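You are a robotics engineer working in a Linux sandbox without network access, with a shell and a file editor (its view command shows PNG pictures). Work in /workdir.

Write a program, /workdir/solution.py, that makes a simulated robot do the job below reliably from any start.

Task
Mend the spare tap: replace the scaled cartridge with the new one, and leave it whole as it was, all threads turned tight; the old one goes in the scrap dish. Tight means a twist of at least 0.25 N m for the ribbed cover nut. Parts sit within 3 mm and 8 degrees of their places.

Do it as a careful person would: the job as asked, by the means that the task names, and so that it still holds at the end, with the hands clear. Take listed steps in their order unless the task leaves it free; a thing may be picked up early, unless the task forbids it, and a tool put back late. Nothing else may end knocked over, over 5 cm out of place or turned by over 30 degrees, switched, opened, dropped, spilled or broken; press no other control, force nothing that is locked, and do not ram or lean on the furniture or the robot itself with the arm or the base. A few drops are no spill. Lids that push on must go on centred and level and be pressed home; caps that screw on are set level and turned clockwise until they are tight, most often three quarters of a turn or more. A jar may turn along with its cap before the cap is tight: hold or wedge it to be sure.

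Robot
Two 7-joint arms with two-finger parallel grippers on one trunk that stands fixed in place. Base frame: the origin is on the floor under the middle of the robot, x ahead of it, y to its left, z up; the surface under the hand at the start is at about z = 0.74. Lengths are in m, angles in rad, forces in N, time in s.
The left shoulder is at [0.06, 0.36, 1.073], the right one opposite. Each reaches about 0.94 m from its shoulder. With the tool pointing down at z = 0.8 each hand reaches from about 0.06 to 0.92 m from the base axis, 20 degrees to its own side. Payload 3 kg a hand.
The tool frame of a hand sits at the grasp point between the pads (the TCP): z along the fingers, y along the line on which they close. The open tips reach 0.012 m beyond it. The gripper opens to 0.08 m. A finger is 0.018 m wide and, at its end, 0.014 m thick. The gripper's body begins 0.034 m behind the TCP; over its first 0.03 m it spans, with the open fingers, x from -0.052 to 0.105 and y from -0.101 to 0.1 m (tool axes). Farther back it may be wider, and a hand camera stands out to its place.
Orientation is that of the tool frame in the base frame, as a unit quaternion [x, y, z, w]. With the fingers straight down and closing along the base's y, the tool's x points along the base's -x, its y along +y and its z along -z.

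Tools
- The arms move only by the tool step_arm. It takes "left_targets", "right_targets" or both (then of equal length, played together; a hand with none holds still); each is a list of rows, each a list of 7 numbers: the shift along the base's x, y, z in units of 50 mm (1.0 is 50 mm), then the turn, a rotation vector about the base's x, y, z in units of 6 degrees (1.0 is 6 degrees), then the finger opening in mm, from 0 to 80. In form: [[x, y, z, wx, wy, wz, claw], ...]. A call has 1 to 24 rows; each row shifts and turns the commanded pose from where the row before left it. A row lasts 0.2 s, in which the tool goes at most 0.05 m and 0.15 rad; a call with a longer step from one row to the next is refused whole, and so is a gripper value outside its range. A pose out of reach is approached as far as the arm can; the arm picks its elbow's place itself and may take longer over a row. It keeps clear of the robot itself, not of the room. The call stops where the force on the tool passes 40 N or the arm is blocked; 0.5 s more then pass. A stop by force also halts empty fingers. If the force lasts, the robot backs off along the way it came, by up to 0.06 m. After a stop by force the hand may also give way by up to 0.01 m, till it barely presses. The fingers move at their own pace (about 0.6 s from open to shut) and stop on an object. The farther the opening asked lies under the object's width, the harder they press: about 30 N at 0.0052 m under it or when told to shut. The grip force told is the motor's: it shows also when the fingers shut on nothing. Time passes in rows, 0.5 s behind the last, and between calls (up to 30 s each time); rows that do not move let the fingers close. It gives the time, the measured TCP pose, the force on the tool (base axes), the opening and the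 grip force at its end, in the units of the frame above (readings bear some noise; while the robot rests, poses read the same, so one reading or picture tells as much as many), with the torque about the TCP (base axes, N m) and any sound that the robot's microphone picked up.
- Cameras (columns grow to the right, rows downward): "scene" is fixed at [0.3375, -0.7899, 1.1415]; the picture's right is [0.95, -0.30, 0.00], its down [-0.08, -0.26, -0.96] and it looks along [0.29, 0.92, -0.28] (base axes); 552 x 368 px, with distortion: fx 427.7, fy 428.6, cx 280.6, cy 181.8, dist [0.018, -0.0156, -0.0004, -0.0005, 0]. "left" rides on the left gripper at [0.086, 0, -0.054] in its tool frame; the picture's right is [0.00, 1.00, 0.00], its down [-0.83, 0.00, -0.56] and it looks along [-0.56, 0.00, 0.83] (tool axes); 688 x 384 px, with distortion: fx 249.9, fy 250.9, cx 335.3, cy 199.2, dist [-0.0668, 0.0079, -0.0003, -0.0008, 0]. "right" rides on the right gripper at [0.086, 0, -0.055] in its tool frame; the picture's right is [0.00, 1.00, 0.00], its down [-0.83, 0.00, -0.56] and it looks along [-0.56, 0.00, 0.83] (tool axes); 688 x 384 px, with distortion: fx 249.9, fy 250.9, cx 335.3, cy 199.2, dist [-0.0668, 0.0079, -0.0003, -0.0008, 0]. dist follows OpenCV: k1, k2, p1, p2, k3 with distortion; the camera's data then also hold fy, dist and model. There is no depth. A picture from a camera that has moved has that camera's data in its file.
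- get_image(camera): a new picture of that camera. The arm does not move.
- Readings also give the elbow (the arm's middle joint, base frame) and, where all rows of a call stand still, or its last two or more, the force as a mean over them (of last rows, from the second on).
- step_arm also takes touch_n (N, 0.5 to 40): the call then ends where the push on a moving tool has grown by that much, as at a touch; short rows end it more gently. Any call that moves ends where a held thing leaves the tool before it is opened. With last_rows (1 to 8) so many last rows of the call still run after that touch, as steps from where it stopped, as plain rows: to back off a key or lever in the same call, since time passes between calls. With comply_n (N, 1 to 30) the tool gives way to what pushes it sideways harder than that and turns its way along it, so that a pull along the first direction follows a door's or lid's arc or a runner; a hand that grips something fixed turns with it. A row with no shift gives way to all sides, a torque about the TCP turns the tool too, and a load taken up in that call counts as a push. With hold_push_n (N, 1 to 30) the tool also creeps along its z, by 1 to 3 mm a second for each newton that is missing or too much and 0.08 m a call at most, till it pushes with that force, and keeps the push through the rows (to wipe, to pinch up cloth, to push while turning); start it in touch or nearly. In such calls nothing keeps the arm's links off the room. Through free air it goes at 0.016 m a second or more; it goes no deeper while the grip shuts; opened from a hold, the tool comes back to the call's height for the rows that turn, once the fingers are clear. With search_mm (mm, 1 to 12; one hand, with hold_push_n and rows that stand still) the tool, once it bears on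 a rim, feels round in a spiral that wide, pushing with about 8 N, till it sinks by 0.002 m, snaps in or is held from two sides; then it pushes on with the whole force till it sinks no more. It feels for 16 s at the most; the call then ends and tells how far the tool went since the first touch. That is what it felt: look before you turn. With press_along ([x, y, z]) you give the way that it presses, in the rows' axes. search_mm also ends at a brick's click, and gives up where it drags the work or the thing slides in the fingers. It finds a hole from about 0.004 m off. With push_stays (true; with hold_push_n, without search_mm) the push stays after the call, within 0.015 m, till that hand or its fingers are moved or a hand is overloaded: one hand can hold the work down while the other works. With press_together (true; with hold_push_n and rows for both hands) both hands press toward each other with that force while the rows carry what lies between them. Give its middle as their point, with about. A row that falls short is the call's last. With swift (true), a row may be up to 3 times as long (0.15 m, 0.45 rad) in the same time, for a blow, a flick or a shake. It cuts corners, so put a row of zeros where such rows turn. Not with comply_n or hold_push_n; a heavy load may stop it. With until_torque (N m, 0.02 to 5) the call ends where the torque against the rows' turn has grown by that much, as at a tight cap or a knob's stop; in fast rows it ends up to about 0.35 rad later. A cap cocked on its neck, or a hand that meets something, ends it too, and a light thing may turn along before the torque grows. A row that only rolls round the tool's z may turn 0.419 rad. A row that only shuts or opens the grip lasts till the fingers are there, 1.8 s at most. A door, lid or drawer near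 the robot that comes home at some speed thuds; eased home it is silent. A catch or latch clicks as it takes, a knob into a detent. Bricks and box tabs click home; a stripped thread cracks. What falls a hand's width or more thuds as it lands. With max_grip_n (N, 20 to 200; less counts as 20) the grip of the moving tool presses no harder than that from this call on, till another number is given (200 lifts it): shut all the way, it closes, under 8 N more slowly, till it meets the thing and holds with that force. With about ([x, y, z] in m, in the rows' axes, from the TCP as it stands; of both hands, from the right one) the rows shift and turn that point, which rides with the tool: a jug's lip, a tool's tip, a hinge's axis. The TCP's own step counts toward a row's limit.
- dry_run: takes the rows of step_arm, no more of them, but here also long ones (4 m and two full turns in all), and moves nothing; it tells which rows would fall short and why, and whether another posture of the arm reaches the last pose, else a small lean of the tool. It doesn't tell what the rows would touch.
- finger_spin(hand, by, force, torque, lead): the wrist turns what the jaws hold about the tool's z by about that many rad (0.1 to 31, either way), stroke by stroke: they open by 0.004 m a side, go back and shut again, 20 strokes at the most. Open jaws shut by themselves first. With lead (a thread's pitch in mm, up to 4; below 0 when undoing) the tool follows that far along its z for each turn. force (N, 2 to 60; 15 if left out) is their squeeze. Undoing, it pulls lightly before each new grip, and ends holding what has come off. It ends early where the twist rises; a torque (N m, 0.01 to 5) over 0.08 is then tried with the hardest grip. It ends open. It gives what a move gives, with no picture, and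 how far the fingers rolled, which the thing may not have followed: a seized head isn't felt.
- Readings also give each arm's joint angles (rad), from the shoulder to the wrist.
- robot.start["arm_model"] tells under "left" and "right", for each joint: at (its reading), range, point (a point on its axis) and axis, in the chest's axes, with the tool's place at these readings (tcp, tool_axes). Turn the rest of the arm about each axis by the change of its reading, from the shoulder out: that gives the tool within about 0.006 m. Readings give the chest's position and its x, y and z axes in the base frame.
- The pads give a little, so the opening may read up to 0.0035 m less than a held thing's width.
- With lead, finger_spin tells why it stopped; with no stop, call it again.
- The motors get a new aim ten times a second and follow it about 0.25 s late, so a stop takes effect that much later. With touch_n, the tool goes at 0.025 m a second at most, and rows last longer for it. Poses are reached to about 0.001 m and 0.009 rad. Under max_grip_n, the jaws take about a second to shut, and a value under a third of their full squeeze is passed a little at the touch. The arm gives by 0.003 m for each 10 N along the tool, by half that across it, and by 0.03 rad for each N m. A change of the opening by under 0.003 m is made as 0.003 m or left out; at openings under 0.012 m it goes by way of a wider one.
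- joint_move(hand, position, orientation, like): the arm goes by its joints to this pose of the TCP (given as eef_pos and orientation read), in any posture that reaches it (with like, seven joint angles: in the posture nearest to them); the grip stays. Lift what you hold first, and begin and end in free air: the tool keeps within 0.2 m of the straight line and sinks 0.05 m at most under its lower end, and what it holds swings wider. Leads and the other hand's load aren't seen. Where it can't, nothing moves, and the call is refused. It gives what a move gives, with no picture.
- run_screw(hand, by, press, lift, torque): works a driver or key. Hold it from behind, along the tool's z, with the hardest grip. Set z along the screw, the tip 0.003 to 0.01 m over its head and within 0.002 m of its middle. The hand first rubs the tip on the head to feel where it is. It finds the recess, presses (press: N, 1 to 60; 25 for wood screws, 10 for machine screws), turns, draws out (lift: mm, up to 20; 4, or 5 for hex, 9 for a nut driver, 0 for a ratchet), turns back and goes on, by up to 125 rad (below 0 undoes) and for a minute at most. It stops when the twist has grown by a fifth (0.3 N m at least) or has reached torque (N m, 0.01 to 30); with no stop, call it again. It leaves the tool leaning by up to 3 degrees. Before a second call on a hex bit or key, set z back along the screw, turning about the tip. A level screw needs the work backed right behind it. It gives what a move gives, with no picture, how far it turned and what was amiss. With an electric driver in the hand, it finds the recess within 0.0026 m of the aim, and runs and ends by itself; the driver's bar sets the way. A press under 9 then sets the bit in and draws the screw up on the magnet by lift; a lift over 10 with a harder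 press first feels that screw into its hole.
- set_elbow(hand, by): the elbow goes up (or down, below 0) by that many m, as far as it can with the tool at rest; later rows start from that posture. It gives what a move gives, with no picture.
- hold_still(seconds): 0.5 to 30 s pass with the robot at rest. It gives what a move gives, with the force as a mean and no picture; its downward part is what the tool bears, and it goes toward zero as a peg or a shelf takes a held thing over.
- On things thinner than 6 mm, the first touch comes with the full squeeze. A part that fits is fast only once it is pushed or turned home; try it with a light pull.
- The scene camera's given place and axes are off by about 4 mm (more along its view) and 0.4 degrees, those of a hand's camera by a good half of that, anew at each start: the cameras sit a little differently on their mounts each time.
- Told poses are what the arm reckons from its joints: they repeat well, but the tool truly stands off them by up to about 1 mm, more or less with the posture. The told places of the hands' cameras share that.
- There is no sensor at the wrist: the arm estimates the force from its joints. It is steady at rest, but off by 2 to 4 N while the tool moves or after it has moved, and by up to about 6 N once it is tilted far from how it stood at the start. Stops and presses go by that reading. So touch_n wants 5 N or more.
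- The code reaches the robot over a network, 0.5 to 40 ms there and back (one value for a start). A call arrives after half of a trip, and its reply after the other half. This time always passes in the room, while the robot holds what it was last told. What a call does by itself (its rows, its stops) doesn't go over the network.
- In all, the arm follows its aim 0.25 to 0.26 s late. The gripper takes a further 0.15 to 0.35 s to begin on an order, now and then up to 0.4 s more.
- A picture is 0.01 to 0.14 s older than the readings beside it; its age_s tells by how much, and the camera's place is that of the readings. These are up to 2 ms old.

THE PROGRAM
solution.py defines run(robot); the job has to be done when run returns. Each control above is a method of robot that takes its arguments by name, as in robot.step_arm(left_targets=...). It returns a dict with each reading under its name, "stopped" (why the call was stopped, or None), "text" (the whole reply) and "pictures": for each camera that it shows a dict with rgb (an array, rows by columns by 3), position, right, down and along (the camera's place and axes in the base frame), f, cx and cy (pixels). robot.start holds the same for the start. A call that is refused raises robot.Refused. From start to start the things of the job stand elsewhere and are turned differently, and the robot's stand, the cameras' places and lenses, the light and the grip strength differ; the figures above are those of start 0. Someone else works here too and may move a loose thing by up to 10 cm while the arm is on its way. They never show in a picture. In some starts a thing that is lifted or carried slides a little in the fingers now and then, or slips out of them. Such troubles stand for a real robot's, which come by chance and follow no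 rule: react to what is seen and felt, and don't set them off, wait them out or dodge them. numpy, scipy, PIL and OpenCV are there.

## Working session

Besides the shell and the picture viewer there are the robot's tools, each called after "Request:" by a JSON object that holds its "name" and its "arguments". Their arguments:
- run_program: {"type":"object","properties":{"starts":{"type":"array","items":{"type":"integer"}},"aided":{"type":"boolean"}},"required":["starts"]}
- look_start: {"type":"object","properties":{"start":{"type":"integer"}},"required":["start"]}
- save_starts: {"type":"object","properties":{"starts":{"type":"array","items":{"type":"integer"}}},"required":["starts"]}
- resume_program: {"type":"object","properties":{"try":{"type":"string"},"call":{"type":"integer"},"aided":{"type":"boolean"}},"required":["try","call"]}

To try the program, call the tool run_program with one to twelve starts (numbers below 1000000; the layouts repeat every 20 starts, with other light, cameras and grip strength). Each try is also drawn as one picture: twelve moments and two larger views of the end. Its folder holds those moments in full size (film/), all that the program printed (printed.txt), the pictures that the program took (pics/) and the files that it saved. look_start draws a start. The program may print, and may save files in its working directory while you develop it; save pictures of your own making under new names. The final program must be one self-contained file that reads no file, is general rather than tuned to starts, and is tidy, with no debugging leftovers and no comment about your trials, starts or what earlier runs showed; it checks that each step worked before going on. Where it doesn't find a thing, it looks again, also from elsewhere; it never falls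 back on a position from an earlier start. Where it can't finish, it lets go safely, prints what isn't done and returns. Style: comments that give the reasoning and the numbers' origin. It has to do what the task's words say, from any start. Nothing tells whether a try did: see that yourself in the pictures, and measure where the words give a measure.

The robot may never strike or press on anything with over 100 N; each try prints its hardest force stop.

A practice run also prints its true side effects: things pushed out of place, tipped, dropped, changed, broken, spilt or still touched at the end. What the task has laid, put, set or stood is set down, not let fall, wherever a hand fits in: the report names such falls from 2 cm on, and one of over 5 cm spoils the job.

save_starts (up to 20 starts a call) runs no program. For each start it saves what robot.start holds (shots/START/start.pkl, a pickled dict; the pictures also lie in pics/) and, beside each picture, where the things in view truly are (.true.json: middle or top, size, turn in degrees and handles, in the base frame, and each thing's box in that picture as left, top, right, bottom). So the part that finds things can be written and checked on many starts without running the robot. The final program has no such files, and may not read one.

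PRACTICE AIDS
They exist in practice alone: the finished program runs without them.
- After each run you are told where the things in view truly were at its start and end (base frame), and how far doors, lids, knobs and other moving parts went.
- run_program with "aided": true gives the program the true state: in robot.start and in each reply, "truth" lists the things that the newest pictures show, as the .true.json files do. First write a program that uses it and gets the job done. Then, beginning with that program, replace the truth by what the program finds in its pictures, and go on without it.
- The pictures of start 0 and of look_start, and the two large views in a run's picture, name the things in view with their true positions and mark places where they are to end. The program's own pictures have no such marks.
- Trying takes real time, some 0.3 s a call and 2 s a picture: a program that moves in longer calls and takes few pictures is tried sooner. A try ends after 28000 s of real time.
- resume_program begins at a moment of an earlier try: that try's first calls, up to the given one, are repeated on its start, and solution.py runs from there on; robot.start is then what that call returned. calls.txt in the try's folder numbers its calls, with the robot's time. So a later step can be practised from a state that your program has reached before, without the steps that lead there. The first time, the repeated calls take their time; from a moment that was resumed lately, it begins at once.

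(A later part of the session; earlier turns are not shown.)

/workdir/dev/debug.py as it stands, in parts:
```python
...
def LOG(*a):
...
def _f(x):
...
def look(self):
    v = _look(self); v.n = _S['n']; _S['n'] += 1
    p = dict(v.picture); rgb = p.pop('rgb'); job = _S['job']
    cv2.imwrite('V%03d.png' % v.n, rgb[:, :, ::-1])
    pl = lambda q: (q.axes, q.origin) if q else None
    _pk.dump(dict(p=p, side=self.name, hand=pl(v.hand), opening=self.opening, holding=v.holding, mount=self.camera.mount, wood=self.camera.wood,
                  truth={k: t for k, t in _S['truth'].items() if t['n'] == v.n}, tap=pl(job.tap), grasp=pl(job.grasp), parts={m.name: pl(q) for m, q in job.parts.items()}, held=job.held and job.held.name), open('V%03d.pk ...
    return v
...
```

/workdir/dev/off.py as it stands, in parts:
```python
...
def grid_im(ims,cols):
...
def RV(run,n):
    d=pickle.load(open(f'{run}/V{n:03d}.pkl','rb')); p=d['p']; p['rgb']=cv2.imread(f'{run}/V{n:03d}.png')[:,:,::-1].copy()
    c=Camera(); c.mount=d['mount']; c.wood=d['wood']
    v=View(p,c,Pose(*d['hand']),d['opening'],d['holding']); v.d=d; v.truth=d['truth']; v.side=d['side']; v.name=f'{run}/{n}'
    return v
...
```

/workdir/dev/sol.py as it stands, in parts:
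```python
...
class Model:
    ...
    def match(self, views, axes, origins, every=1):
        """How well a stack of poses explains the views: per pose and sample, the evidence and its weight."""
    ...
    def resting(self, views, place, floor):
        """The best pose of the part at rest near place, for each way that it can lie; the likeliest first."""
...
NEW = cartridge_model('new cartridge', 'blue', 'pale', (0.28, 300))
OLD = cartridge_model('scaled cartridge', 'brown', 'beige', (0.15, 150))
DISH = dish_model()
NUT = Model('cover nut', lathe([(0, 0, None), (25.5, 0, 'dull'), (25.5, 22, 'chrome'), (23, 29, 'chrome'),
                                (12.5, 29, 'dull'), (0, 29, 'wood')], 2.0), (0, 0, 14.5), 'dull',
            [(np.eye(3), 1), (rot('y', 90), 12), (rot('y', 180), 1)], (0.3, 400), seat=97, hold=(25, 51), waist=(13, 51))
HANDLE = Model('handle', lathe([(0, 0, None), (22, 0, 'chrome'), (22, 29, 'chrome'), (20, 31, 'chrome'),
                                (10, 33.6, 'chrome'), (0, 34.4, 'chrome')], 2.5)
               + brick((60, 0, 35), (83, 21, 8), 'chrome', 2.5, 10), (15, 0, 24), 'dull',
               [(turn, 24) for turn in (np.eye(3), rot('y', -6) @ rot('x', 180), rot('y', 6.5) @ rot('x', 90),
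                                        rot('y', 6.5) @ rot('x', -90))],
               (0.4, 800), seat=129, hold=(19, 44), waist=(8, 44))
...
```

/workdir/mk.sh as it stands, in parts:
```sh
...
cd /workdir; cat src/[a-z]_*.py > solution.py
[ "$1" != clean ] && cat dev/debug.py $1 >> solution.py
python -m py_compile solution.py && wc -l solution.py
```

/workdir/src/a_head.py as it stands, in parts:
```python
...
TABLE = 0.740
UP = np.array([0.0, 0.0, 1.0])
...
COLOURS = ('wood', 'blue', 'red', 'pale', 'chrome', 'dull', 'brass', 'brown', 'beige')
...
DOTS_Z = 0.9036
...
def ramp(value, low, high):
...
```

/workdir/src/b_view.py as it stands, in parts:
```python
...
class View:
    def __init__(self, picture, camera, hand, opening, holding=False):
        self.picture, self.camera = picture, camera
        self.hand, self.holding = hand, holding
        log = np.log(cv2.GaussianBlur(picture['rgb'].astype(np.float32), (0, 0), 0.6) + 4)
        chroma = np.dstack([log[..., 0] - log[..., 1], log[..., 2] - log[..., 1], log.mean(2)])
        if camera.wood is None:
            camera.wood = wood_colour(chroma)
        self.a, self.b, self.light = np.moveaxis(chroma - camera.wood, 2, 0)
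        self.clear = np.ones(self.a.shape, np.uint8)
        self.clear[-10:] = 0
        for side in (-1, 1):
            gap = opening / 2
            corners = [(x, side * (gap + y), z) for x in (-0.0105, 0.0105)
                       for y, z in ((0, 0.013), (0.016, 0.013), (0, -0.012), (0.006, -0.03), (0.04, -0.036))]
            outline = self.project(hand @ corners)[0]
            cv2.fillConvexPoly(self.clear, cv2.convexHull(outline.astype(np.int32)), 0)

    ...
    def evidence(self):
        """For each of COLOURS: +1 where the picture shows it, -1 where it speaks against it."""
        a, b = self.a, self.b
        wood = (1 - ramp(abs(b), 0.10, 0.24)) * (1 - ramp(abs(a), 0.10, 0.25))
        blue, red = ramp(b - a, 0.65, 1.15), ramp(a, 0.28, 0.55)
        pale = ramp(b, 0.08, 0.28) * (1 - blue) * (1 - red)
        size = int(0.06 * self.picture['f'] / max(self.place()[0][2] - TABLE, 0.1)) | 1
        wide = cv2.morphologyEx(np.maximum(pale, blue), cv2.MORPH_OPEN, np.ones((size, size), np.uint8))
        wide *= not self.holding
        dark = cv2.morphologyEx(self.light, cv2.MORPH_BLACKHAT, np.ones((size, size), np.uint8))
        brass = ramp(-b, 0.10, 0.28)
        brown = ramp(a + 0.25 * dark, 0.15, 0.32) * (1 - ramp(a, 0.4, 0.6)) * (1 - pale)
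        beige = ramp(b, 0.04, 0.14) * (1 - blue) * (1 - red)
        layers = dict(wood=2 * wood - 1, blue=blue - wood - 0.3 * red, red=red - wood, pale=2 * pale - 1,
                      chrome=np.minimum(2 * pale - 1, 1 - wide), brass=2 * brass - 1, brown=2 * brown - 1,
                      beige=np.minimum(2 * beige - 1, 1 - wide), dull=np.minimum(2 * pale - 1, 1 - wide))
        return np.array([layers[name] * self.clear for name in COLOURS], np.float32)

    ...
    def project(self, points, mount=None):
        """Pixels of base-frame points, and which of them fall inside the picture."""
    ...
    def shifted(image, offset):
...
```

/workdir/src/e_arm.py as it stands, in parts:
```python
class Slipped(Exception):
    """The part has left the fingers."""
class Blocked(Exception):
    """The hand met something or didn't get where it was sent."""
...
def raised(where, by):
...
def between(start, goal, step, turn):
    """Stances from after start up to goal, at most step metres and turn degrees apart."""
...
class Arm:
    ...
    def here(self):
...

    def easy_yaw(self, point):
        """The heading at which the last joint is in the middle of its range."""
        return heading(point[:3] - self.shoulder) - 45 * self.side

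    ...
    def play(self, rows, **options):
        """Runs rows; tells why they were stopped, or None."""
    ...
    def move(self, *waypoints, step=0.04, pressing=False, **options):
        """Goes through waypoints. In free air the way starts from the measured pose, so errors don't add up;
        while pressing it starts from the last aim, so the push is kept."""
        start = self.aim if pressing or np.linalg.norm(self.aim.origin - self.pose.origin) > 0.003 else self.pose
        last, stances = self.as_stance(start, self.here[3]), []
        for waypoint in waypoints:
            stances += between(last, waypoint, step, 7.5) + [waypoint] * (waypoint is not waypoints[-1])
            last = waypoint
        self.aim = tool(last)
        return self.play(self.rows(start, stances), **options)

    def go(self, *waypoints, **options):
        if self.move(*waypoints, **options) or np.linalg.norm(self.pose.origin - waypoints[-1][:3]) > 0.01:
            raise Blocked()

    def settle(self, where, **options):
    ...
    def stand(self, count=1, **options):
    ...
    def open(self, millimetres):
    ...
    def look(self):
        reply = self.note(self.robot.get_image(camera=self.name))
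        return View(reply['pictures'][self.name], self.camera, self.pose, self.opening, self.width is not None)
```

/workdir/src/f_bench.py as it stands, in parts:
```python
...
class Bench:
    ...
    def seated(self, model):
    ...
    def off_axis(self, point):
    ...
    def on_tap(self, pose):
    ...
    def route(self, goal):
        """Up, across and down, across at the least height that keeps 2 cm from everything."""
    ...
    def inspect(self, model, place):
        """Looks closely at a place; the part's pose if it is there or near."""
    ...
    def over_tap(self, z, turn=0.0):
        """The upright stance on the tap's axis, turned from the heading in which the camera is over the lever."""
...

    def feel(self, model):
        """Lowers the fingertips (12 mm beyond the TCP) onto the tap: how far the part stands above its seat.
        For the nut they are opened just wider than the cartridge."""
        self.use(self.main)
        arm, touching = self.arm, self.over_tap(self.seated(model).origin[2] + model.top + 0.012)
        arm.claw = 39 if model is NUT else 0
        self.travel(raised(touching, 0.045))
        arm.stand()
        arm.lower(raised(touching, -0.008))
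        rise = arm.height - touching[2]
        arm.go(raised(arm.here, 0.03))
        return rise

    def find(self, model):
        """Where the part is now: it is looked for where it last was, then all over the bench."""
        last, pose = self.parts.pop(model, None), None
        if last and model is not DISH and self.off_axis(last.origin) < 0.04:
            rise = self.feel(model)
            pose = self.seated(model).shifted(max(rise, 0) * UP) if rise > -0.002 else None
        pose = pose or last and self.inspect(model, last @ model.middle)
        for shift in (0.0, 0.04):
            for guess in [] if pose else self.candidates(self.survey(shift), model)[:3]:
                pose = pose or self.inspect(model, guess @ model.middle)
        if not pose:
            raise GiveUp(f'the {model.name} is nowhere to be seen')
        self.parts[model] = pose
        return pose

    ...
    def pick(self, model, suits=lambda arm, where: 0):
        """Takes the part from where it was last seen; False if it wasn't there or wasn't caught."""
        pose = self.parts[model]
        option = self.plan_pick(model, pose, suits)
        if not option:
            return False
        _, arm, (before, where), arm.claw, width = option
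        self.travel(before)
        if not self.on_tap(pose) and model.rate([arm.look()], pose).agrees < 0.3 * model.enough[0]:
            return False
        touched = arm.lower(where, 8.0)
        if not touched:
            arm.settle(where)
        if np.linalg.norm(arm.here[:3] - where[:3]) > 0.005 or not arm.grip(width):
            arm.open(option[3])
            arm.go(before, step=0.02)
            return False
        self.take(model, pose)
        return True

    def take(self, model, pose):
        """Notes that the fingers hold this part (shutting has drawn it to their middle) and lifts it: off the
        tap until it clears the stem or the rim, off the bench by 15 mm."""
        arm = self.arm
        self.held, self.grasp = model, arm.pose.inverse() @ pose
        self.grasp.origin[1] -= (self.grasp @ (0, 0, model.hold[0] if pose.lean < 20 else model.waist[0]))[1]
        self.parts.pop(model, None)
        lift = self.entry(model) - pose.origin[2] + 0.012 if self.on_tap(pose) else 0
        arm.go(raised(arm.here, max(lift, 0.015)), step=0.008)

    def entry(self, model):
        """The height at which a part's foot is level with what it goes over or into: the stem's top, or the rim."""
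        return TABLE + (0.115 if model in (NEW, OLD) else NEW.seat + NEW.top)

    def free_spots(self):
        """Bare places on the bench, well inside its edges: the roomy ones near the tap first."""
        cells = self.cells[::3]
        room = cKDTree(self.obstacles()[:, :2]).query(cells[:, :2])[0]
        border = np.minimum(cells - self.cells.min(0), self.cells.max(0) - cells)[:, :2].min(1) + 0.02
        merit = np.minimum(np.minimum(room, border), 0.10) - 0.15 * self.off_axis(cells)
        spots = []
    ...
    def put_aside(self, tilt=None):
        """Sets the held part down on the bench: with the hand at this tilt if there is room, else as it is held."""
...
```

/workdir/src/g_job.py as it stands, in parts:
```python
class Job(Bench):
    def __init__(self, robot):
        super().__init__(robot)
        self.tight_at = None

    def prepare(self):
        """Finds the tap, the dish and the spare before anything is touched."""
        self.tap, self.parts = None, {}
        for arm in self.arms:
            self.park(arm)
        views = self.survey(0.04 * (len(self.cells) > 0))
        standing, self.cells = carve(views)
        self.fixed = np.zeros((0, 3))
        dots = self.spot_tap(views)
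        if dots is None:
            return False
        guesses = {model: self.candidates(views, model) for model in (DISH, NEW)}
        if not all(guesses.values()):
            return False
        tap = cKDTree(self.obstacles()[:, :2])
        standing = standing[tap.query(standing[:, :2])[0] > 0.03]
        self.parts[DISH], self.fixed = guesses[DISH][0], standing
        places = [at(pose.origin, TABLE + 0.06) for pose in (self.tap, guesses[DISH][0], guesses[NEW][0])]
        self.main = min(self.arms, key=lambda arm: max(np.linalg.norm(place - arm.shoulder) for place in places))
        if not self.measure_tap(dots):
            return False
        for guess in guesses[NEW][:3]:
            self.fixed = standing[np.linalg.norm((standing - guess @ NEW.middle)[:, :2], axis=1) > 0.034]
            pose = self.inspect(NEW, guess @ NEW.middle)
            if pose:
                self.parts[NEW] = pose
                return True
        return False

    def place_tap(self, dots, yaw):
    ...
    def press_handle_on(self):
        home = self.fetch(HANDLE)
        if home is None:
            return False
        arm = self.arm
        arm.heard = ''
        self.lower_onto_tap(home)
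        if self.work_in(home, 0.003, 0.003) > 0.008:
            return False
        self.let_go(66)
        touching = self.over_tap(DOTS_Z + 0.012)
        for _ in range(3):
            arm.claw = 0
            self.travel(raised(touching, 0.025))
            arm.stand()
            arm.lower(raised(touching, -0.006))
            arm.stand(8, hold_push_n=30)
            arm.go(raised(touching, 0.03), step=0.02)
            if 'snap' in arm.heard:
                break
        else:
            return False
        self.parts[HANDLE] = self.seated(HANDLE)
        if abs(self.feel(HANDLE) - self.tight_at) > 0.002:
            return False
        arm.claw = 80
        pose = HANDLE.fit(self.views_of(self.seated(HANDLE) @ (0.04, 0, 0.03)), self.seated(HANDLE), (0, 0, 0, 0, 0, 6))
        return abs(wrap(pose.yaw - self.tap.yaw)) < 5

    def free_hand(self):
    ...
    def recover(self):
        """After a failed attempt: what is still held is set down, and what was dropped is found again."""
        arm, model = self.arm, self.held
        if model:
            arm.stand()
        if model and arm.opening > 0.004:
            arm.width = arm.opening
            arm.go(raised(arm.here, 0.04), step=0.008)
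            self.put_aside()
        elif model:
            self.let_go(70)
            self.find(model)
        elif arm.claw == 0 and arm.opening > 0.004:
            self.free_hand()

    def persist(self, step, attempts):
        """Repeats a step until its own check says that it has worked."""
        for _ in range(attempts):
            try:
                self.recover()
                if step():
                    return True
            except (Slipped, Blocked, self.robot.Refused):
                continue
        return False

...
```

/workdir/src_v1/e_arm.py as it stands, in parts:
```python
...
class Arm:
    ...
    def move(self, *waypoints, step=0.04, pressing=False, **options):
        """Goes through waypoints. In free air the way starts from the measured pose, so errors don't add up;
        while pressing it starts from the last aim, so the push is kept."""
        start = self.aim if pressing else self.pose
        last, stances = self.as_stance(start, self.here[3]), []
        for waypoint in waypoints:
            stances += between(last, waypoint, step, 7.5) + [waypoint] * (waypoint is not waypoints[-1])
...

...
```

View /workdir/v/a.png

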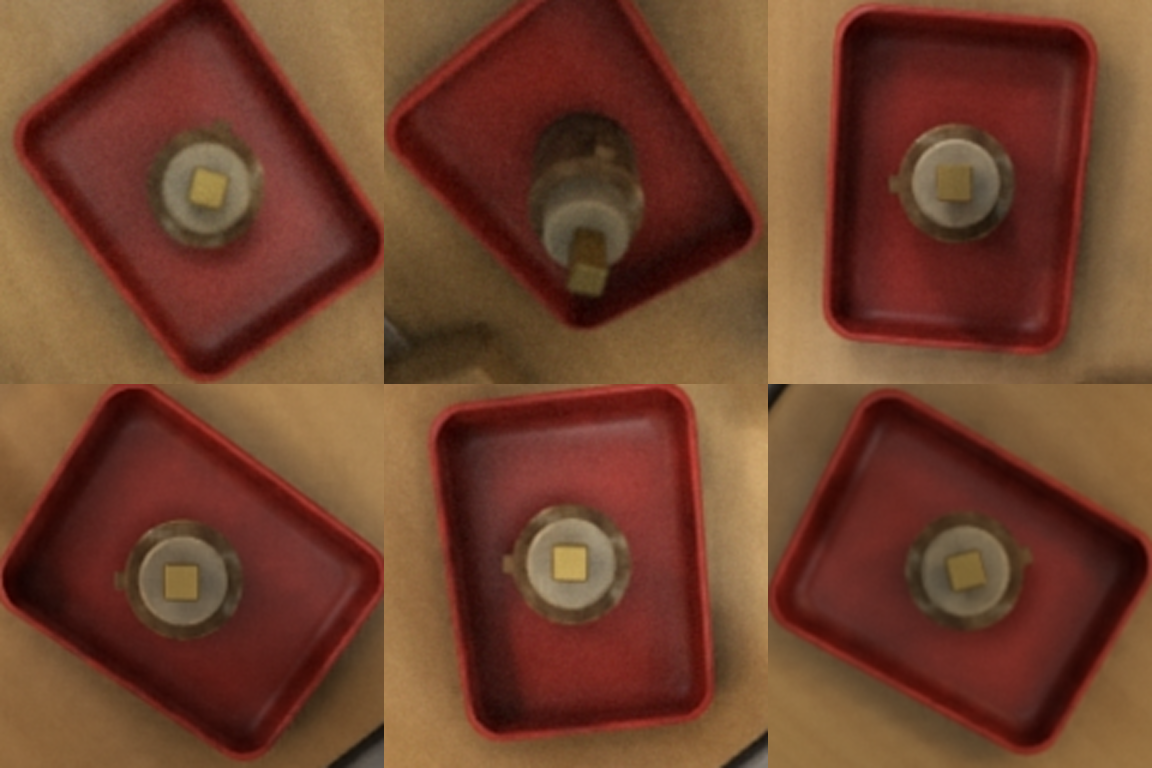

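```bash
cd /workdir && python - <<'EOF'
import sys; sys.path.insert(0,'dev'); from off import *
for s in (54,52,49,53,43):
  for n in (19,20):
    v=RV(f'runs/023_start{s}',n); t=v.truth['scaled cartridge']
    pose=OLD.resting([v],np.array(t['centre']),TABLE+0.004)[0]
    g,w=OLD.match([v],pose.axes[None],pose.origin[None]); uv=v.project(pose@OLD.points)[0].astype(int)
    out=[]
    for c in np.unique(OLD.colours):
        m=(OLD.colours==c)&(w[0]>0.5*np.median(w[0][(OLD.colours==c)&(w[0]>0)]))
        q=[np.percentile(x[uv[m,1],uv[m,0]],(20,50,80)).round(2) for x in (v.a,v.b,v.light)]
        out.append(f'{COLOURS[c]} a{q[0]} b{q[1]} l{q[2]}')
    print(s,n,*out)
EOF
```

```text
54 19 brass a[-0.09 -0.08 -0.07] b[-0.12 -0.07  0.02] l[-0.01  0.13  0.18] brown a[-0.06 -0.    0.06] b[0.07 0.11 0.15] l[-0.53 -0.35 -0.19] beige a[-0.14 -0.12 -0.11] b[0.17 0.22 0.25] l[-0.02  0.11  0.19]
54 20 brass a[-0.08  0.    0.1 ] b[-0.28 -0.12  0.14] l[-0.82 -0.64 -0.37] brown a[0.08 0.17 0.26] b[-0.01  0.06  0.13] l[-1.2  -1.02 -0.66] beige a[-0.12 -0.08 -0.05] b[0.14 0.18 0.2 ] l[-0.48 -0.31 -0.13]
52 19 brass a[-0.02 -0.01 -0.01] b[-0.17 -0.14 -0.05] l[-0.59 -0.53 -0.46] brown a[-0.01  0.07  0.16] b[-0.03  0.01  0.1 ] l[-1.08 -0.82 -0.65] beige a[-0.1  -0.08 -0.04] b[0.12 0.16 0.17] l[-0.61 -0.38 -0.24]
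52 20 brass a[-0.06  0.04  0.16] b[-0.33 -0.14  0.1 ] l[-0.95 -0.55 -0.2 ] brown a[0.09 0.15 0.22] b[0.02 0.08 0.14] l[-1.13 -0.9  -0.65] beige a[-0.11 -0.06 -0.04] b[0.14 0.16 0.21] l[-0.41 -0.25 -0.08]
49 19 brass a[-0.06 -0.05 -0.05] b[-0.15 -0.09  0.03] l[-0.27 -0.13 -0.11] brown a[-0.07  0.05  0.1 ] b[-0.01  0.06  0.16] l[-0.79 -0.61 -0.29] beige a[-0.12 -0.11 -0.07] b[0.14 0.19 0.21] l[-0.25 -0.18 -0.09]
49 20 brass a[-0.02  0.12  0.19] b[-0.48 -0.17  0.  ] l[-1.19 -0.92 -0.42] brown a[0.1  0.21 0.33] b[-0.11 -0.04  0.04] l[-1.65 -1.28 -0.96] beige a[-0.09 -0.05 -0.01] b[0.09 0.14 0.19] l[-0.8  -0.49 -0.34]
53 19 brass a[-0.07 -0.07 -0.05] b[-0.15 -0.11 -0.01] l[-0.23 -0.    0.03] brown a[-0.04  0.06  0.12] b[0.   0.05 0.15] l[-0.77 -0.59 -0.31] beige a[-0.13 -0.1  -0.07] b[0.13 0.18 0.21] l[-0.18 -0.1  -0.03]
53 20 brass a[-0.04  0.08  0.18] b[-0.36 -0.14  0.13] l[-0.92 -0.59 -0.14] brown a[0.1  0.17 0.3 ] b[-0.02  0.05  0.11] l[-1.38 -1.02 -0.7 ] beige a[-0.09 -0.05 -0.01] b[0.11 0.14 0.18] l[-0.56 -0.24 -0.07]
43 19 brass a[-0.07 -0.06 -0.06] b[-0.15 -0.11 -0.01] l[-0.39 -0.21 -0.2 ] brown a[-0.07  0.03  0.11] b[0.01 0.08 0.17] l[-0.83 -0.67 -0.36] beige a[-0.12 -0.11 -0.09] b[0.15 0.19 0.21] l[-0.33 -0.22 -0.12]
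43 20 brass a[-0.04  0.07  0.14] b[-0.35 -0.13  0.06] l[-0.97 -0.69 -0.44] brown a[0.11 0.17 0.29] b[-0.08 -0.02  0.03] l[-1.43 -1.08 -0.8 ] beige a[-0.08 -0.05 -0.03] b[0.09 0.12 0.15] l[-0.55 -0.35 -0.19]
```

```bash
cd /workdir && python - <<'EOF'
import re
def sub(f, a, b):
    s = open(f).read(); assert s.count(a) == 1, (f, a, s.count(a)); open(f, 'w').write(s.replace(a, b))
A='src/e_arm.py'; F='src/f_bench.py'; G='src/g_job.py'; B='src/b_view.py'
sub(A, "start = self.aim if pressing or np.linalg.norm(self.aim.origin - self.pose.origin) > 0.003 else self.pose", "start = self.aim if pressing else self.pose")
sub(A, """        if self.move(*waypoints, **options) or np.linalg.norm(self.pose.origin - waypoints[-1][:3]) > 0.01:
            raise Blocked()
""", """        \"\"\"A move that must arrive. One that starts from a push falls short by the arm's give and is made good.\"\"\"
        stopped = self.move(*waypoints, **options)
        if not stopped and self.short_of(waypoints[-1]) > 0.004:
            stopped = self.move(waypoints[-1], **options)
        if stopped or self.short_of(waypoints[-1]) > 0.01:
            raise Blocked()
""")
sub(A, """    def easy_yaw(self""", """    def short_of(self, where):
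        return np.linalg.norm(self.pose.origin - where[:3])

    def easy_yaw(self""")
sub(A, "self.pose, self.opening, self.width is not None)", "self.pose, self.opening)")
sub(B, "hand, opening, holding=False):", "hand, opening):")
sub(B, "        self.hand, self.holding = hand, holding\n", "")
sub(B, "        wide *= not self.holding\n", "")
sub(F, "np.linalg.norm(arm.here[:3] - where[:3]) > 0.005", "arm.short_of(where) > 0.005")
sub(F, """    def feel(self, model):""", """    def feel(self, model, push=0):""")
sub(F, """        rise = arm.height - touching[2]
        arm.go(raised(arm.here, 0.03))
""", """        rise = arm.height - touching[2]
        if push:
            arm.stand(8, hold_push_n=push)
        arm.go(raised(arm.here, 0.03), step=0.02)
""")
sub(F, """        last, pose = self.parts.pop(model, None), None
        if last and model is not DISH and self.off_axis(last.origin) < 0.04:
            rise = self.feel(model)
            pose = self.seated(model).shifted(max(rise, 0) * UP) if rise > -0.002 else None
        pose = pose or last and self.inspect(model, last @ model.middle)
""", """        last, pose = self.parts.pop(model, None), None
        place = last @ model.middle if last else self.arm.pose.origin
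        if model is not DISH and (not last or self.on_tap(last)):
            rise = self.feel(model)
            pose = self.seated(model).shifted(max(rise, 0) * UP) if rise > -0.002 else None
        pose = pose or self.inspect(model, place)
""")
s=open(G).read()
a=s.index("        touching = self.over_tap(DOTS_Z + 0.012)"); b=s.index("        arm.claw = 80\n        pose = HANDLE.fit")
s=s[:a]+"""        for push in (25, 0, 0, 30, 0, 0, 0):
            rise = self.feel(HANDLE, push) - self.tight_at
            if arm.heard.rfind('snap') > arm.heard.rfind('pop'):
                break
        else:
            return False
        self.parts[HANDLE] = self.seated(HANDLE)
        if abs(rise) > 0.003:
            return False
"""+s[b:]
a=s.index("        arm, model = self.arm, self.held\n        if model:"); b=s.index("    def persist")
s=s[:a]+"""        arm = self.arm
        if self.held:
            arm.stand()
        if self.held and arm.opening > 0.004:
            arm.width = arm.opening
            arm.go(raised(arm.here, 0.04), step=0.008)
            self.put_aside()
        elif arm.claw == 0 and arm.opening > 0.004:
            self.free_hand()
        self.held = self.grasp = None
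        for model in self.lost():
            self.find(model)

    def lost(self):
        return [model for model in (HANDLE, NUT, OLD, NEW, DISH) if self.ready and model not in self.parts]

"""+s[b:]
s=s.replace("        self.tight_at = None\n","        self.ready, self.tight_at = False, None\n",1)
s=s.replace("""                self.parts[NEW] = pose
                return True
        return False
""","""                self.parts[NEW], self.ready = pose, True
                return True
        return False
""",1)
s=s.replace("""        for model in self.lost():
            self.find(model)

    def lost(self):
        return [model for model in (HANDLE, NUT, OLD, NEW, DISH) if self.ready and model not in self.parts]
""","""        for model in (HANDLE, NUT, OLD, NEW):
            if self.ready and model not in self.parts:
                self.find(model)
""")
open(G,'w').write(s)
D='dev/debug.py'
sub(D, "hand=pl(v.hand), opening=self.opening, holding=v.holding,", "hand=pl(self.pose), opening=self.opening,")
sub('dev/off.py', "d['opening'],d['holding'])", "d['opening'])")
EOF
cat > dev/fake.py <<'EOF'

# fake drops: PLAN = list of (model name, which carry of that model, share of the way)
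_F = dict(count={}, plan=None)
_travel = Job.travel
def travel(self, goal):
    if _F['plan'] is None:
        rng = np.random.default_rng(int(abs(self.robot.start['pictures']['scene']['position'][0]) * 1e6) + SEED)
        _F['plan'] = {key: rng.uniform(0.15, 0.9) for key in PLAN}
    if self.held:
        n = _F['count'][self.held.name] = _F['count'].get(self.held.name, 0) + 1
        share = _F['plan'].get((self.held.name, n))
        if share:
            arm = self.arm; pts = [arm.here] + self.route(goal)
            st = [s for a, b in zip(pts, pts[1:]) for s in between(a, b, 0.03, 7.5)]
            rows = arm.rows(arm.pose, st); k = max(1, int(share * len(rows)))
            LOG('FAKE drop', self.held.name, 'at', _f(st[k - 1]))
            w = arm.width * 1000; arm.width = None
            if k > 2: arm.play(rows[:k - 2])
            rest = rows[max(k - 2, 0):k + 2]
            for r in rest: r[6] = min(w + 8, 80)
            arm.play(rest); arm.stand(); arm.stand()
            raise Slipped()
    return _travel(self, goal)
Job.travel = travel
EOF
cat > dev/p.py <<'EOF'
SEED = 0
PLAN = [('scaled cartridge', 1), ('new cartridge', 1)]
EOF
./mk.sh "dev/fake.py dev/p.py"
```

```text
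1419 solution.py
```

Request:
{"name": "run_program", "arguments": {"starts": [60,61,62,63,65,66], "aided": true}}

```text
start 60: the program ran to its end; ended at 445 s after 233 calls; force stops 0; side effects: none; picture: runs/030_start60/film.png
truly, at the start (base frame, m): new cartridge middle [0.637, 0.151, 0.774], turned -74.0 degrees; ribbed cover nut middle [0.618, -0.076, 0.852], turned -90.0 degrees; tap handle middle [0.579, -0.076, 0.892], turned -90.0 degrees; scrap dish top [0.588, -0.225, 0.744], turned 74.0 degrees; filter housing middle [0.653, 0.219, 0.8], turned 90.0 degrees; filter housing middle [0.723, 0.309, 0.8], turned 90.0 degrees; filter housing middle [0.603, 0.309, 0.8], turned 90.0 degrees; swan-neck spout middle [0.45, 0.286, 0.833], turned -90.0 degrees; inlet elbow middle [0.486, 0.336, 0.769], turned -90.0 degrees; leaflet middle [0.841, -0.068, 0.873], turned -92.0 degrees; scrap dish middle [0.588, -0.225, 0.751], turned -106.0 degrees; fitting stand middle [0.478, 0.334, 0.752], turned -90.0 degrees; vent stopper middle [0.478, 0.384, 0.764], turned -90.0 degrees
truly, at the end (base frame, m): new cartridge middle [0.637, 0.151, 0.774], turned -74.0 degrees; ribbed cover nut middle [0.52, 0.07, 0.754], turned 23.0 degrees; tap handle middle [0.445, -0.081, 0.763], turned -86.0 degrees; scaled cartridge middle [0.57, -0.243, 0.778], turned -122.0 degrees; scrap dish top [0.588, -0.225, 0.744], turned 74.0 degrees; swan-neck spout middle [0.45, 0.286, 0.833], turned -90.0 degrees; vent stopper middle [0.478, 0.384, 0.764], turned -90.0 degrees; flow knob middle [0.478, 0.479, 0.75], turned 90.0 degrees; sealing ring middle [0.478, 0.616, 0.758], turned 90.0 degrees; inlet elbow middle [0.486, 0.336, 0.769], turned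 -90.0 degrees
Stopped: the scrap dish is nowhere to be seen.
Not done: put the scaled cartridge in the dish; seat the new cartridge; screw the cover nut tight; press the handle on.

start 61: the program ran to its end; ended at 510 s after 266 calls; force stops 0; side effects: none; picture: runs/030_start61/film.png
truly, at the start (base frame, m): new cartridge middle [0.566, 0.173, 0.774], turned -93.0 degrees; ribbed cover nut middle [0.468, 0.074, 0.852], turned -90.0 degrees; tap handle middle [0.429, 0.074, 0.892], turned -90.0 degrees; scrap dish top [0.324, 0.173, 0.744], turned 143.0 degrees; swan-neck spout middle [0.3, 0.436, 0.833], turned -90.0 degrees; filter housing middle [0.503, 0.369, 0.8], turned 90.0 degrees; filter housing middle [0.453, 0.459, 0.8], turned 90.0 degrees; filter housing middle [0.573, 0.459, 0.8], turned 90.0 degrees; inlet elbow middle [0.336, 0.486, 0.769], turned -90.0 degrees; fitting stand middle [0.328, 0.484, 0.752], turned -90.0 degrees; scrap dish middle [0.324, 0.173, 0.751], turned -37.0 degrees; vent stopper middle [0.328, 0.534, 0.764], turned -90.0 degrees; leaflet middle [0.725, 0.191, 0.873], turned -85.0 degrees
truly, at the end (base frame, m): new cartridge middle [0.566, 0.173, 0.774], turned -93.0 degrees; ribbed cover nut middle [0.44, 0.251, 0.754], turned -134.0 degrees; tap handle middle [0.317, -0.045, 0.763], turned -101.0 degrees; scaled cartridge middle [0.456, 0.06, 0.87], turned -75.0 degrees; scrap dish top [0.324, 0.173, 0.744], turned 143.0 degrees; filter housing middle [0.573, 0.459, 0.8], turned 90.0 degrees; filter housing middle [0.503, 0.369, 0.8], turned 90.0 degrees; filter housing middle [0.453, 0.459, 0.8], turned 90.0 degrees; leaflet middle [0.725, 0.191, 0.873], turned -85.0 degrees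; swan-neck spout middle [0.3, 0.436, 0.833], turned -90.0 degrees; leaflet middle [0.747, 0.714, 0.873], turned -90.0 degrees; inlet elbow middle [0.336, 0.486, 0.769], turned -90.0 degrees; red tea towel middle [0.478, -0.514, 0.763], its own corners [[0.444, -0.43, 0.741], [0.385, -0.519, 0.742], [0.445, -0.635, 0.754], [0.613, -0.434, 0.741]], 19% lying open; vent stopper middle [0.328, 0.534, 0.764], turned -90.0 degrees; fitting stand middle [0.328, 0.484, 0.752], turned -90.0 degrees
Stopped: the scaled cartridge is nowhere to be seen.
tion.py", line 877, in find
    raise GiveUp(f'the {model.name} is nowhere to be seen')
<run_path>.GiveUp: the scaled cartridge is nowhere to be seen

start 62: the program ran to its end; ended at 759 s after 421 calls; force stops 1, the hardest at 40 N; side effects: tap worn was dropped, not set down; picture: runs/030_start62/film.png
truly, at the start (base frame, m): new cartridge middle [0.286, 0.084, 0.774], turned -57.0 degrees; ribbed cover nut middle [0.468, 0.074, 0.852], turned -90.0 degrees; tap handle middle [0.429, 0.074, 0.892], turned -90.0 degrees; scrap dish top [0.374, -0.054, 0.744], turned 109.0 degrees; filter housing middle [0.503, 0.369, 0.8], turned 90.0 degrees; swan-neck spout middle [0.3, 0.436, 0.833], turned -90.0 degrees; filter housing middle [0.453, 0.459, 0.8], turned 90.0 degrees; filter housing middle [0.573, 0.459, 0.8], turned 90.0 degrees
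truly, at the end (base frame, m): ribbed cover nut middle [0.468, 0.074, 0.852], turned 75.0 degrees; tap handle middle [0.429, 0.073, 0.892], turned -89.0 degrees; scaled cartridge middle [0.375, -0.052, 0.778], turned -143.0 degrees; scrap dish top [0.374, -0.054, 0.744], turned 109.0 degrees; swan-neck spout middle [0.3, 0.436, 0.833], turned -90.0 degrees; filter housing middle [0.503, 0.369, 0.8], turned 90.0 degrees; red tea towel middle [0.478, -0.514, 0.763], its own corners [[0.444, -0.43, 0.741], [0.385, -0.519, 0.742], [0.445, -0.635, 0.754], [0.613, -0.434, 0.741]], 19% lying open; filter housing middle [0.573, 0.459, 0.8], turned 90.0 degrees
The tap is mended.

start 63: the program ran to its end; ended at 492 s after 259 calls; force stops 0; side effects: tap worn was dropped, not set down; picture: runs/030_start63/film.png
truly, at the start (base frame, m): new cartridge middle [0.383, 0.121, 0.774], turned 32.0 degrees; ribbed cover nut middle [0.468, -0.076, 0.852], turned -90.0 degrees; tap handle middle [0.429, -0.076, 0.892], turned -90.0 degrees; scrap dish top [0.343, -0.226, 0.744], turned 101.0 degrees; filter housing middle [0.503, 0.219, 0.8], turned 90.0 degrees; filter housing middle [0.573, 0.309, 0.8], turned 90.0 degrees; filter housing middle [0.453, 0.309, 0.8], turned 90.0 degrees; leaflet middle [0.726, -0.048, 0.873], turned -77.0 degrees; scrap dish middle [0.343, -0.226, 0.751], turned -79.0 degrees; swan-neck spout middle [0.3, 0.286, 0.833], turned -90.0 degrees
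truly, at the end (base frame, m): new cartridge middle [0.383, 0.121, 0.774], turned 32.0 degrees; ribbed cover nut middle [0.571, -0.209, 0.754], turned -16.0 degrees; tap handle middle [0.295, -0.052, 0.763], turned -85.0 degrees; scaled cartridge middle [0.431, -0.226, 0.756], turned 79.0 degrees; scrap dish top [0.343, -0.226, 0.744], turned 101.0 degrees; leaflet middle [0.726, -0.048, 0.873], turned -77.0 degrees; swan-neck spout middle [0.3, 0.286, 0.833], turned -90.0 degrees; vent stopper middle [0.328, 0.384, 0.764], turned -90.0 degrees; flow knob middle [0.328, 0.479, 0.75], turned 90.0 degrees; filter housing middle [0.453, 0.309, 0.8], turned 90.0 degrees; inlet elbow middle [0.336, 0.336, 0.769], turned -90.0 degrees; sealing ring middle [0.328, 0.616, 0.758], turned 90.0 degrees; scrap dish middle [0.343, -0.226, 0.751], turned -79.0 degrees; fitting stand middle [0.328, 0.334, 0.752], turned -90.0 degrees; sealing ring middle [0.328, 0.704, 0.758], turned 90.0 degrees; filter housing middle [0.573, 0.309, 0.8], turned 90.0 degrees
Stopped: the scaled cartridge is nowhere to be seen.
tion.py", line 877, in find
    raise GiveUp(f'the {model.name} is nowhere to be seen')
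<run_path>.GiveUp: the scaled cartridge is nowhere to be seen

start 65: the program ran to its end; ended at 507 s after 261 calls; force stops 0; side effects: tap worn was dropped, not set down; picture: runs/030_start65/film.png
truly, at the start (base frame, m): new cartridge middle [0.569, 0.125, 0.774], turned 126.0 degrees; ribbed cover nut middle [0.518, -0.026, 0.852], turned -90.0 degrees; tap handle middle [0.479, -0.026, 0.892], turned -90.0 degrees; scrap dish top [0.44, -0.17, 0.744], turned 95.0 degrees; filter housing middle [0.553, 0.269, 0.8], turned 90.0 degrees; filter housing middle [0.623, 0.359, 0.8], turned 90.0 degrees; filter housing middle [0.503, 0.359, 0.8], turned 90.0 degrees; swan-neck spout middle [0.35, 0.336, 0.833], turned -90.0 degrees
truly, at the end (base frame, m): new cartridge middle [0.569, 0.125, 0.774], turned 126.0 degrees; ribbed cover nut middle [0.371, -0.011, 0.754], turned -134.0 degrees; tap handle middle [0.415, 0.13, 0.763], turned -91.0 degrees; scaled cartridge middle [0.47, -0.092, 0.788], turned -133.0 degrees; scrap dish top [0.44, -0.172, 0.744], turned 94.0 degrees; filter housing middle [0.623, 0.359, 0.8], turned 90.0 degrees; filter housing middle [0.503, 0.359, 0.8], turned 90.0 degrees; filter housing middle [0.553, 0.269, 0.8], turned 90.0 degrees; leaflet middle [0.797, 0.614, 0.873], turned -90.0 degrees; swan-neck spout middle [0.35, 0.336, 0.833], turned -90.0 degrees; fitting stand middle [0.378, 0.384, 0.752], turned -90.0 degrees; flow knob middle [0.378, 0.529, 0.75], turned 90.0 degrees; red tea towel middle [0.528, -0.614, 0.763], its own corners [[0.494, -0.53, 0.741], [0.435, -0.619, 0.742], [0.495, -0.735, 0.754], [0.663, -0.534, 0.741]], 19% lying open; sealing ring middle [0.378, 0.666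, 0.758], turned 90.0 degrees
Stopped: the scaled cartridge is nowhere to be seen.
tion.py", line 877, in find
    raise GiveUp(f'the {model.name} is nowhere to be seen')
<run_path>.GiveUp: the scaled cartridge is nowhere to be seen

start 66: the program ran to its end; ended at 494 s after 263 calls; force stops 0; side effects: tap worn was dropped, not set down; picture: runs/030_start66/film.png
truly, at the start (base frame, m): new cartridge middle [0.578, 0.024, 0.774], turned 161.0 degrees; ribbed cover nut middle [0.468, 0.074, 0.852], turned -90.0 degrees; tap handle middle [0.429, 0.074, 0.892], turned -90.0 degrees; scrap dish top [0.385, -0.072, 0.744], turned 94.0 degrees; filter housing middle [0.503, 0.369, 0.8], turned 90.0 degrees; leaflet middle [0.765, 0.095, 0.873], turned -84.0 degrees; filter housing middle [0.573, 0.459, 0.8], turned 90.0 degrees
truly, at the end (base frame, m): new cartridge middle [0.578, 0.024, 0.774], turned 161.0 degrees; ribbed cover nut middle [0.32, 0.099, 0.754], turned 27.0 degrees; tap handle middle [0.527, 0.23, 0.763], turned -91.0 degrees; scaled cartridge middle [0.429, 0.0, 0.774], turned -107.0 degrees; scrap dish top [0.382, -0.088, 0.744], turned 86.0 degrees; filter housing middle [0.573, 0.459, 0.8], turned 90.0 degrees; filter housing middle [0.503, 0.369, 0.8], turned 90.0 degrees; filter housing middle [0.453, 0.459, 0.8], turned 90.0 degrees; swan-neck spout middle [0.3, 0.436, 0.833], turned -90.0 degrees; leaflet middle [0.747, 0.714, 0.873], turned -90.0 degrees; inlet elbow middle [0.336, 0.486, 0.769], turned -90.0 degrees; red tea towel middle [0.478, -0.514, 0.763], its own corners [[0.444, -0.43, 0.741], [0.385, -0.519, 0.742], [0.445, -0.635, 0.754], [0.613, -0.434, 0.741]], 19% lying open; vent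 stopper middle [0.328, 0.534, 0.764], turned -90.0 degrees; fitting stand middle [0.328, 0.484, 0.752], turned -90.0 degrees; leaflet middle [0.765, 0.095, 0.873], turned -84.0 degrees
Stopped: the scaled cartridge is nowhere to be seen.
tion.py", line 877, in find
    raise GiveUp(f'the {model.name} is nowhere to be seen')
<run_path>.GiveUp: the scaled cartridge is nowhere to be seen
```

```bash
cd /workdir && cat > dev/crops.py <<'EOF'
import sys; sys.path.insert(0,'dev'); from off import *
import re
def crop(v,name,r=60,size=250):
    t=v.truth.get(name)
    c=v.project(np.array([t['centre']]))[0][0] if t else np.array([335,150]); k=size/(2*r)
    im=cv2.warpAffine(bgr(v),np.float32([[k,0,size/2-k*c[0]],[0,k,size/2-k*c[1]]]),(size,size),flags=cv2.INTER_CUBIC)
    cv2.putText(im,v.name.split('start')[1]+('' if t else ' -'),(3,14),0,0.5,(255,255,255),1); return im
EOF
for s in 60 61 62 63 65 66; do echo == $s; grep -A14 FAKE runs/030_start$s/log.txt | grep -E 'FAKE|candid|heard' | sed 's/  */ /g' | cut -c1-150 | head -4; done
python - <<'EOF'
exec(open('dev/crops.py').read())
ims=[]
for s in (60,61,62,63,65,66):
    r=f'runs/030_start{s}'; L=open(r+'/log.txt').read().split('FAKE')[1]
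    n=int(re.search(r'candidates\(\[V(\d+)',L).group(1))
    for k in (n,n+1):
        v=RV(r,k); ims.append(crop(v,'scaled cartridge',80,280))
    print(s,v.truth.get('scaled cartridge'))
cv2.imwrite('v/a.png',grid_im(ims,4))
EOF
```

```text
== 60
 295 FAKE drop scaled cartridge at [ 611.9 -104.6 945.3 85. 0. ]
 316 candidates([V17,V18], scrap dish) -> [P([ 588.4 -225.6 740. ] y-104.8 l0.0 ag0.77 ex6484 [0.77]),P([ 582.4 -223.9 740. ] y75.5 l0.0 ag0.68 ex5732
== 61
 308 FAKE drop scaled cartridge at [444.4 90.2 945.1 -89.9 -0.2]
 332 candidates([V17,V18], scaled cartridge) -> [] 
 368 candidates([V19,V20,..], scaled cartridge) -> [] 
 408 candidates([V27,V28,..], scaled cartridge) -> [] 
== 62
 295 FAKE drop scaled cartridge at [ 375.9 -53.4 917.7 -142.6 0. ]
 300 << heard: thud
 324 candidates([V17,V18], scaled cartridge) -> [P([376. -54. 744.] y0.0 l0.0 ag0.18 ex305 [-0.23, 0.02, 0.75]),P([376. -54.1 744. ] y0.0 l0.0 ag0.18 
 330 candidates([V19,V20], scrap dish) -> [P([376.1 -52.8 740. ] y-71.1 l0.0 ag0.49 ex4106 [0.49]),P([375.7 -53.2 740. ] y-84.8 l0.0 ag0.37 ex3132 [0.
== 63
 293 FAKE drop scaled cartridge at [ 379.9 -182.7 944.7 65.3 -0. ]
 297 << heard: thud
 316 candidates([V17,V18], scaled cartridge) -> [] 
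 352 candidates([V19,V20,..], scaled cartridge) -> [] 
== 65
 303 FAKE drop scaled cartridge at [ 458.9 -133. 945.1 -130.9 0.2]
 306 << heard: thud
 328 candidates([V17,V18], scaled cartridge) -> [] 
 366 candidates([V19,V20,..], scaled cartridge) -> [] 
== 66
 291 FAKE drop scaled cartridge at [ 411.6 -22.2 944.7 -115.2 0. ]
 294 << heard: thud
 316 candidates([V17,V18], scaled cartridge) -> [] 
 353 candidates([V19,V20,..], scaled cartridge) -> [] 
60 {'name': 'scaled cartridge', 'centre': [0.619, -0.077, 0.865], 'size': [0.035, 0.038, 0.069], 'yaw': -101.0, 'tilt': 7, 'foot_top_z': [0.829, 0.902], 'n': 18}
61 {'name': 'scaled cartridge', 'centre': [0.456, 0.06, 0.87], 'size': [0.035, 0.038, 0.069], 'yaw': -75.0, 'tilt': 60, 'foot_top_z': [0.831, 0.909], 'n': 18}
62 {'name': 'scaled cartridge', 'centre': [0.375, -0.052, 0.778], 'size': [0.035, 0.038, 0.069], 'yaw': -143.0, 'tilt': 0, 'foot_top_z': [0.744, 0.813], 'n': 18}
63 {'name': 'scaled cartridge', 'centre': [0.431, -0.226, 0.756], 'size': [0.035, 0.038, 0.069], 'yaw': 79.0, 'tilt': 90, 'foot_top_z': [0.731, 0.782], 'n': 18}
65 {'name': 'scaled cartridge', 'centre': [0.47, -0.092, 0.788], 'size': [0.035, 0.038, 0.069], 'yaw': -133.0, 'tilt': 43, 'foot_top_z': [0.745, 0.83], 'n': 18}
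66 {'name': 'scaled cartridge', 'centre': [0.429, 0.0, 0.774], 'size': [0.035, 0.038, 0.069], 'yaw': -107.0, 'tilt': 52, 'foot_top_z': [0.737, 0.81], 'n': 18}
```

View /workdir/v/a.png

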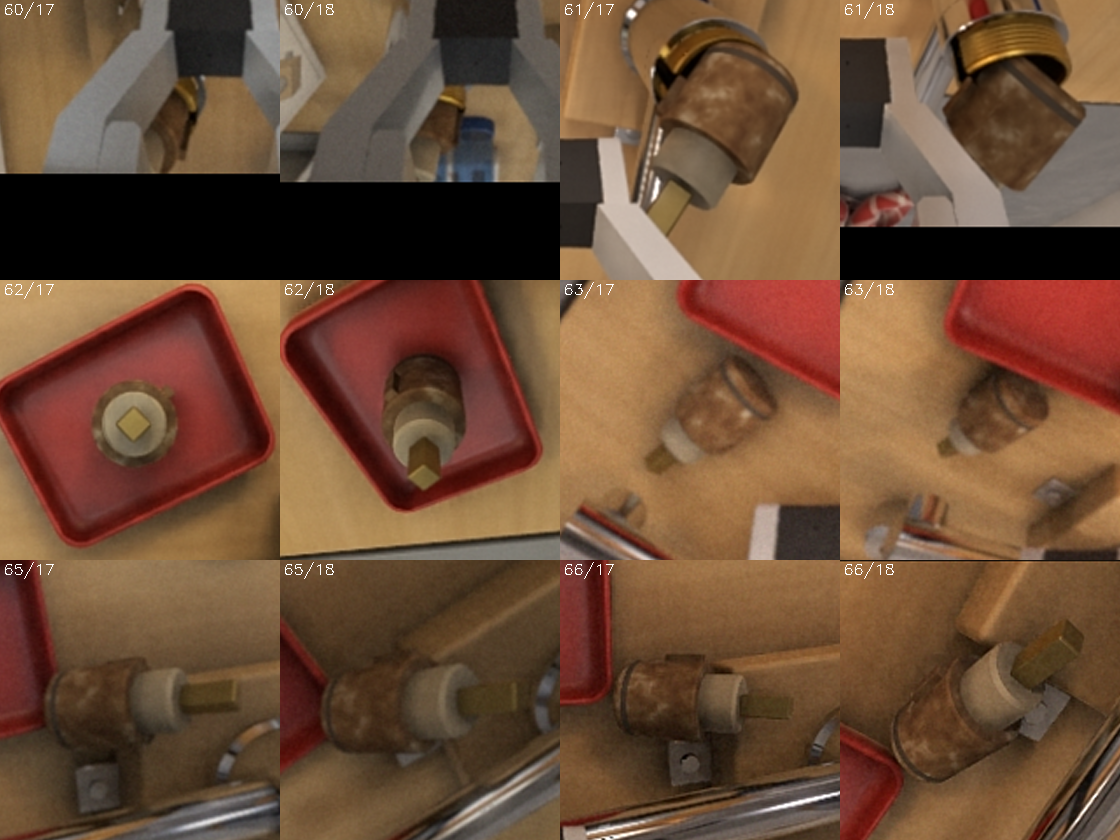

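```bash
cd /workdir && python - <<'EOF'
exec(open('dev/crops.py').read())
rows=[]
for s,n in ((61,17),(63,17),(65,17),(66,18),(62,18)):
    v=RV(f'runs/030_start{s}',n); c=v.project(np.array([v.truth['scaled cartridge']['centre']]))[0][0]
    size=220;k=size/260
    W=lambda im: cv2.warpAffine(im,np.float32([[k,0,size/2-k*c[0]],[0,k,size/2-k*c[1]]]),(size,size),flags=cv2.INTER_LINEAR)
    g=lambda x,lo,hi: cv2.applyColorMap(np.uint8(255*ramp(x,lo,hi)),cv2.COLORMAP_TURBO)
    a,b=cv2.GaussianBlur(v.a,(0,0),1.2),cv2.GaussianBlur(v.b,(0,0),1.2)
    rows+= [W(bgr(v)),W(g(a,-0.3,0.3)),W(g(b,-0.3,0.3)),W(g(a+b,-0.1,0.4)),W(g(v.light,-1.5,0.3))]
cv2.imwrite('v/a.png',grid_im(rows,5))
EOF
```

```text
(no output)
```

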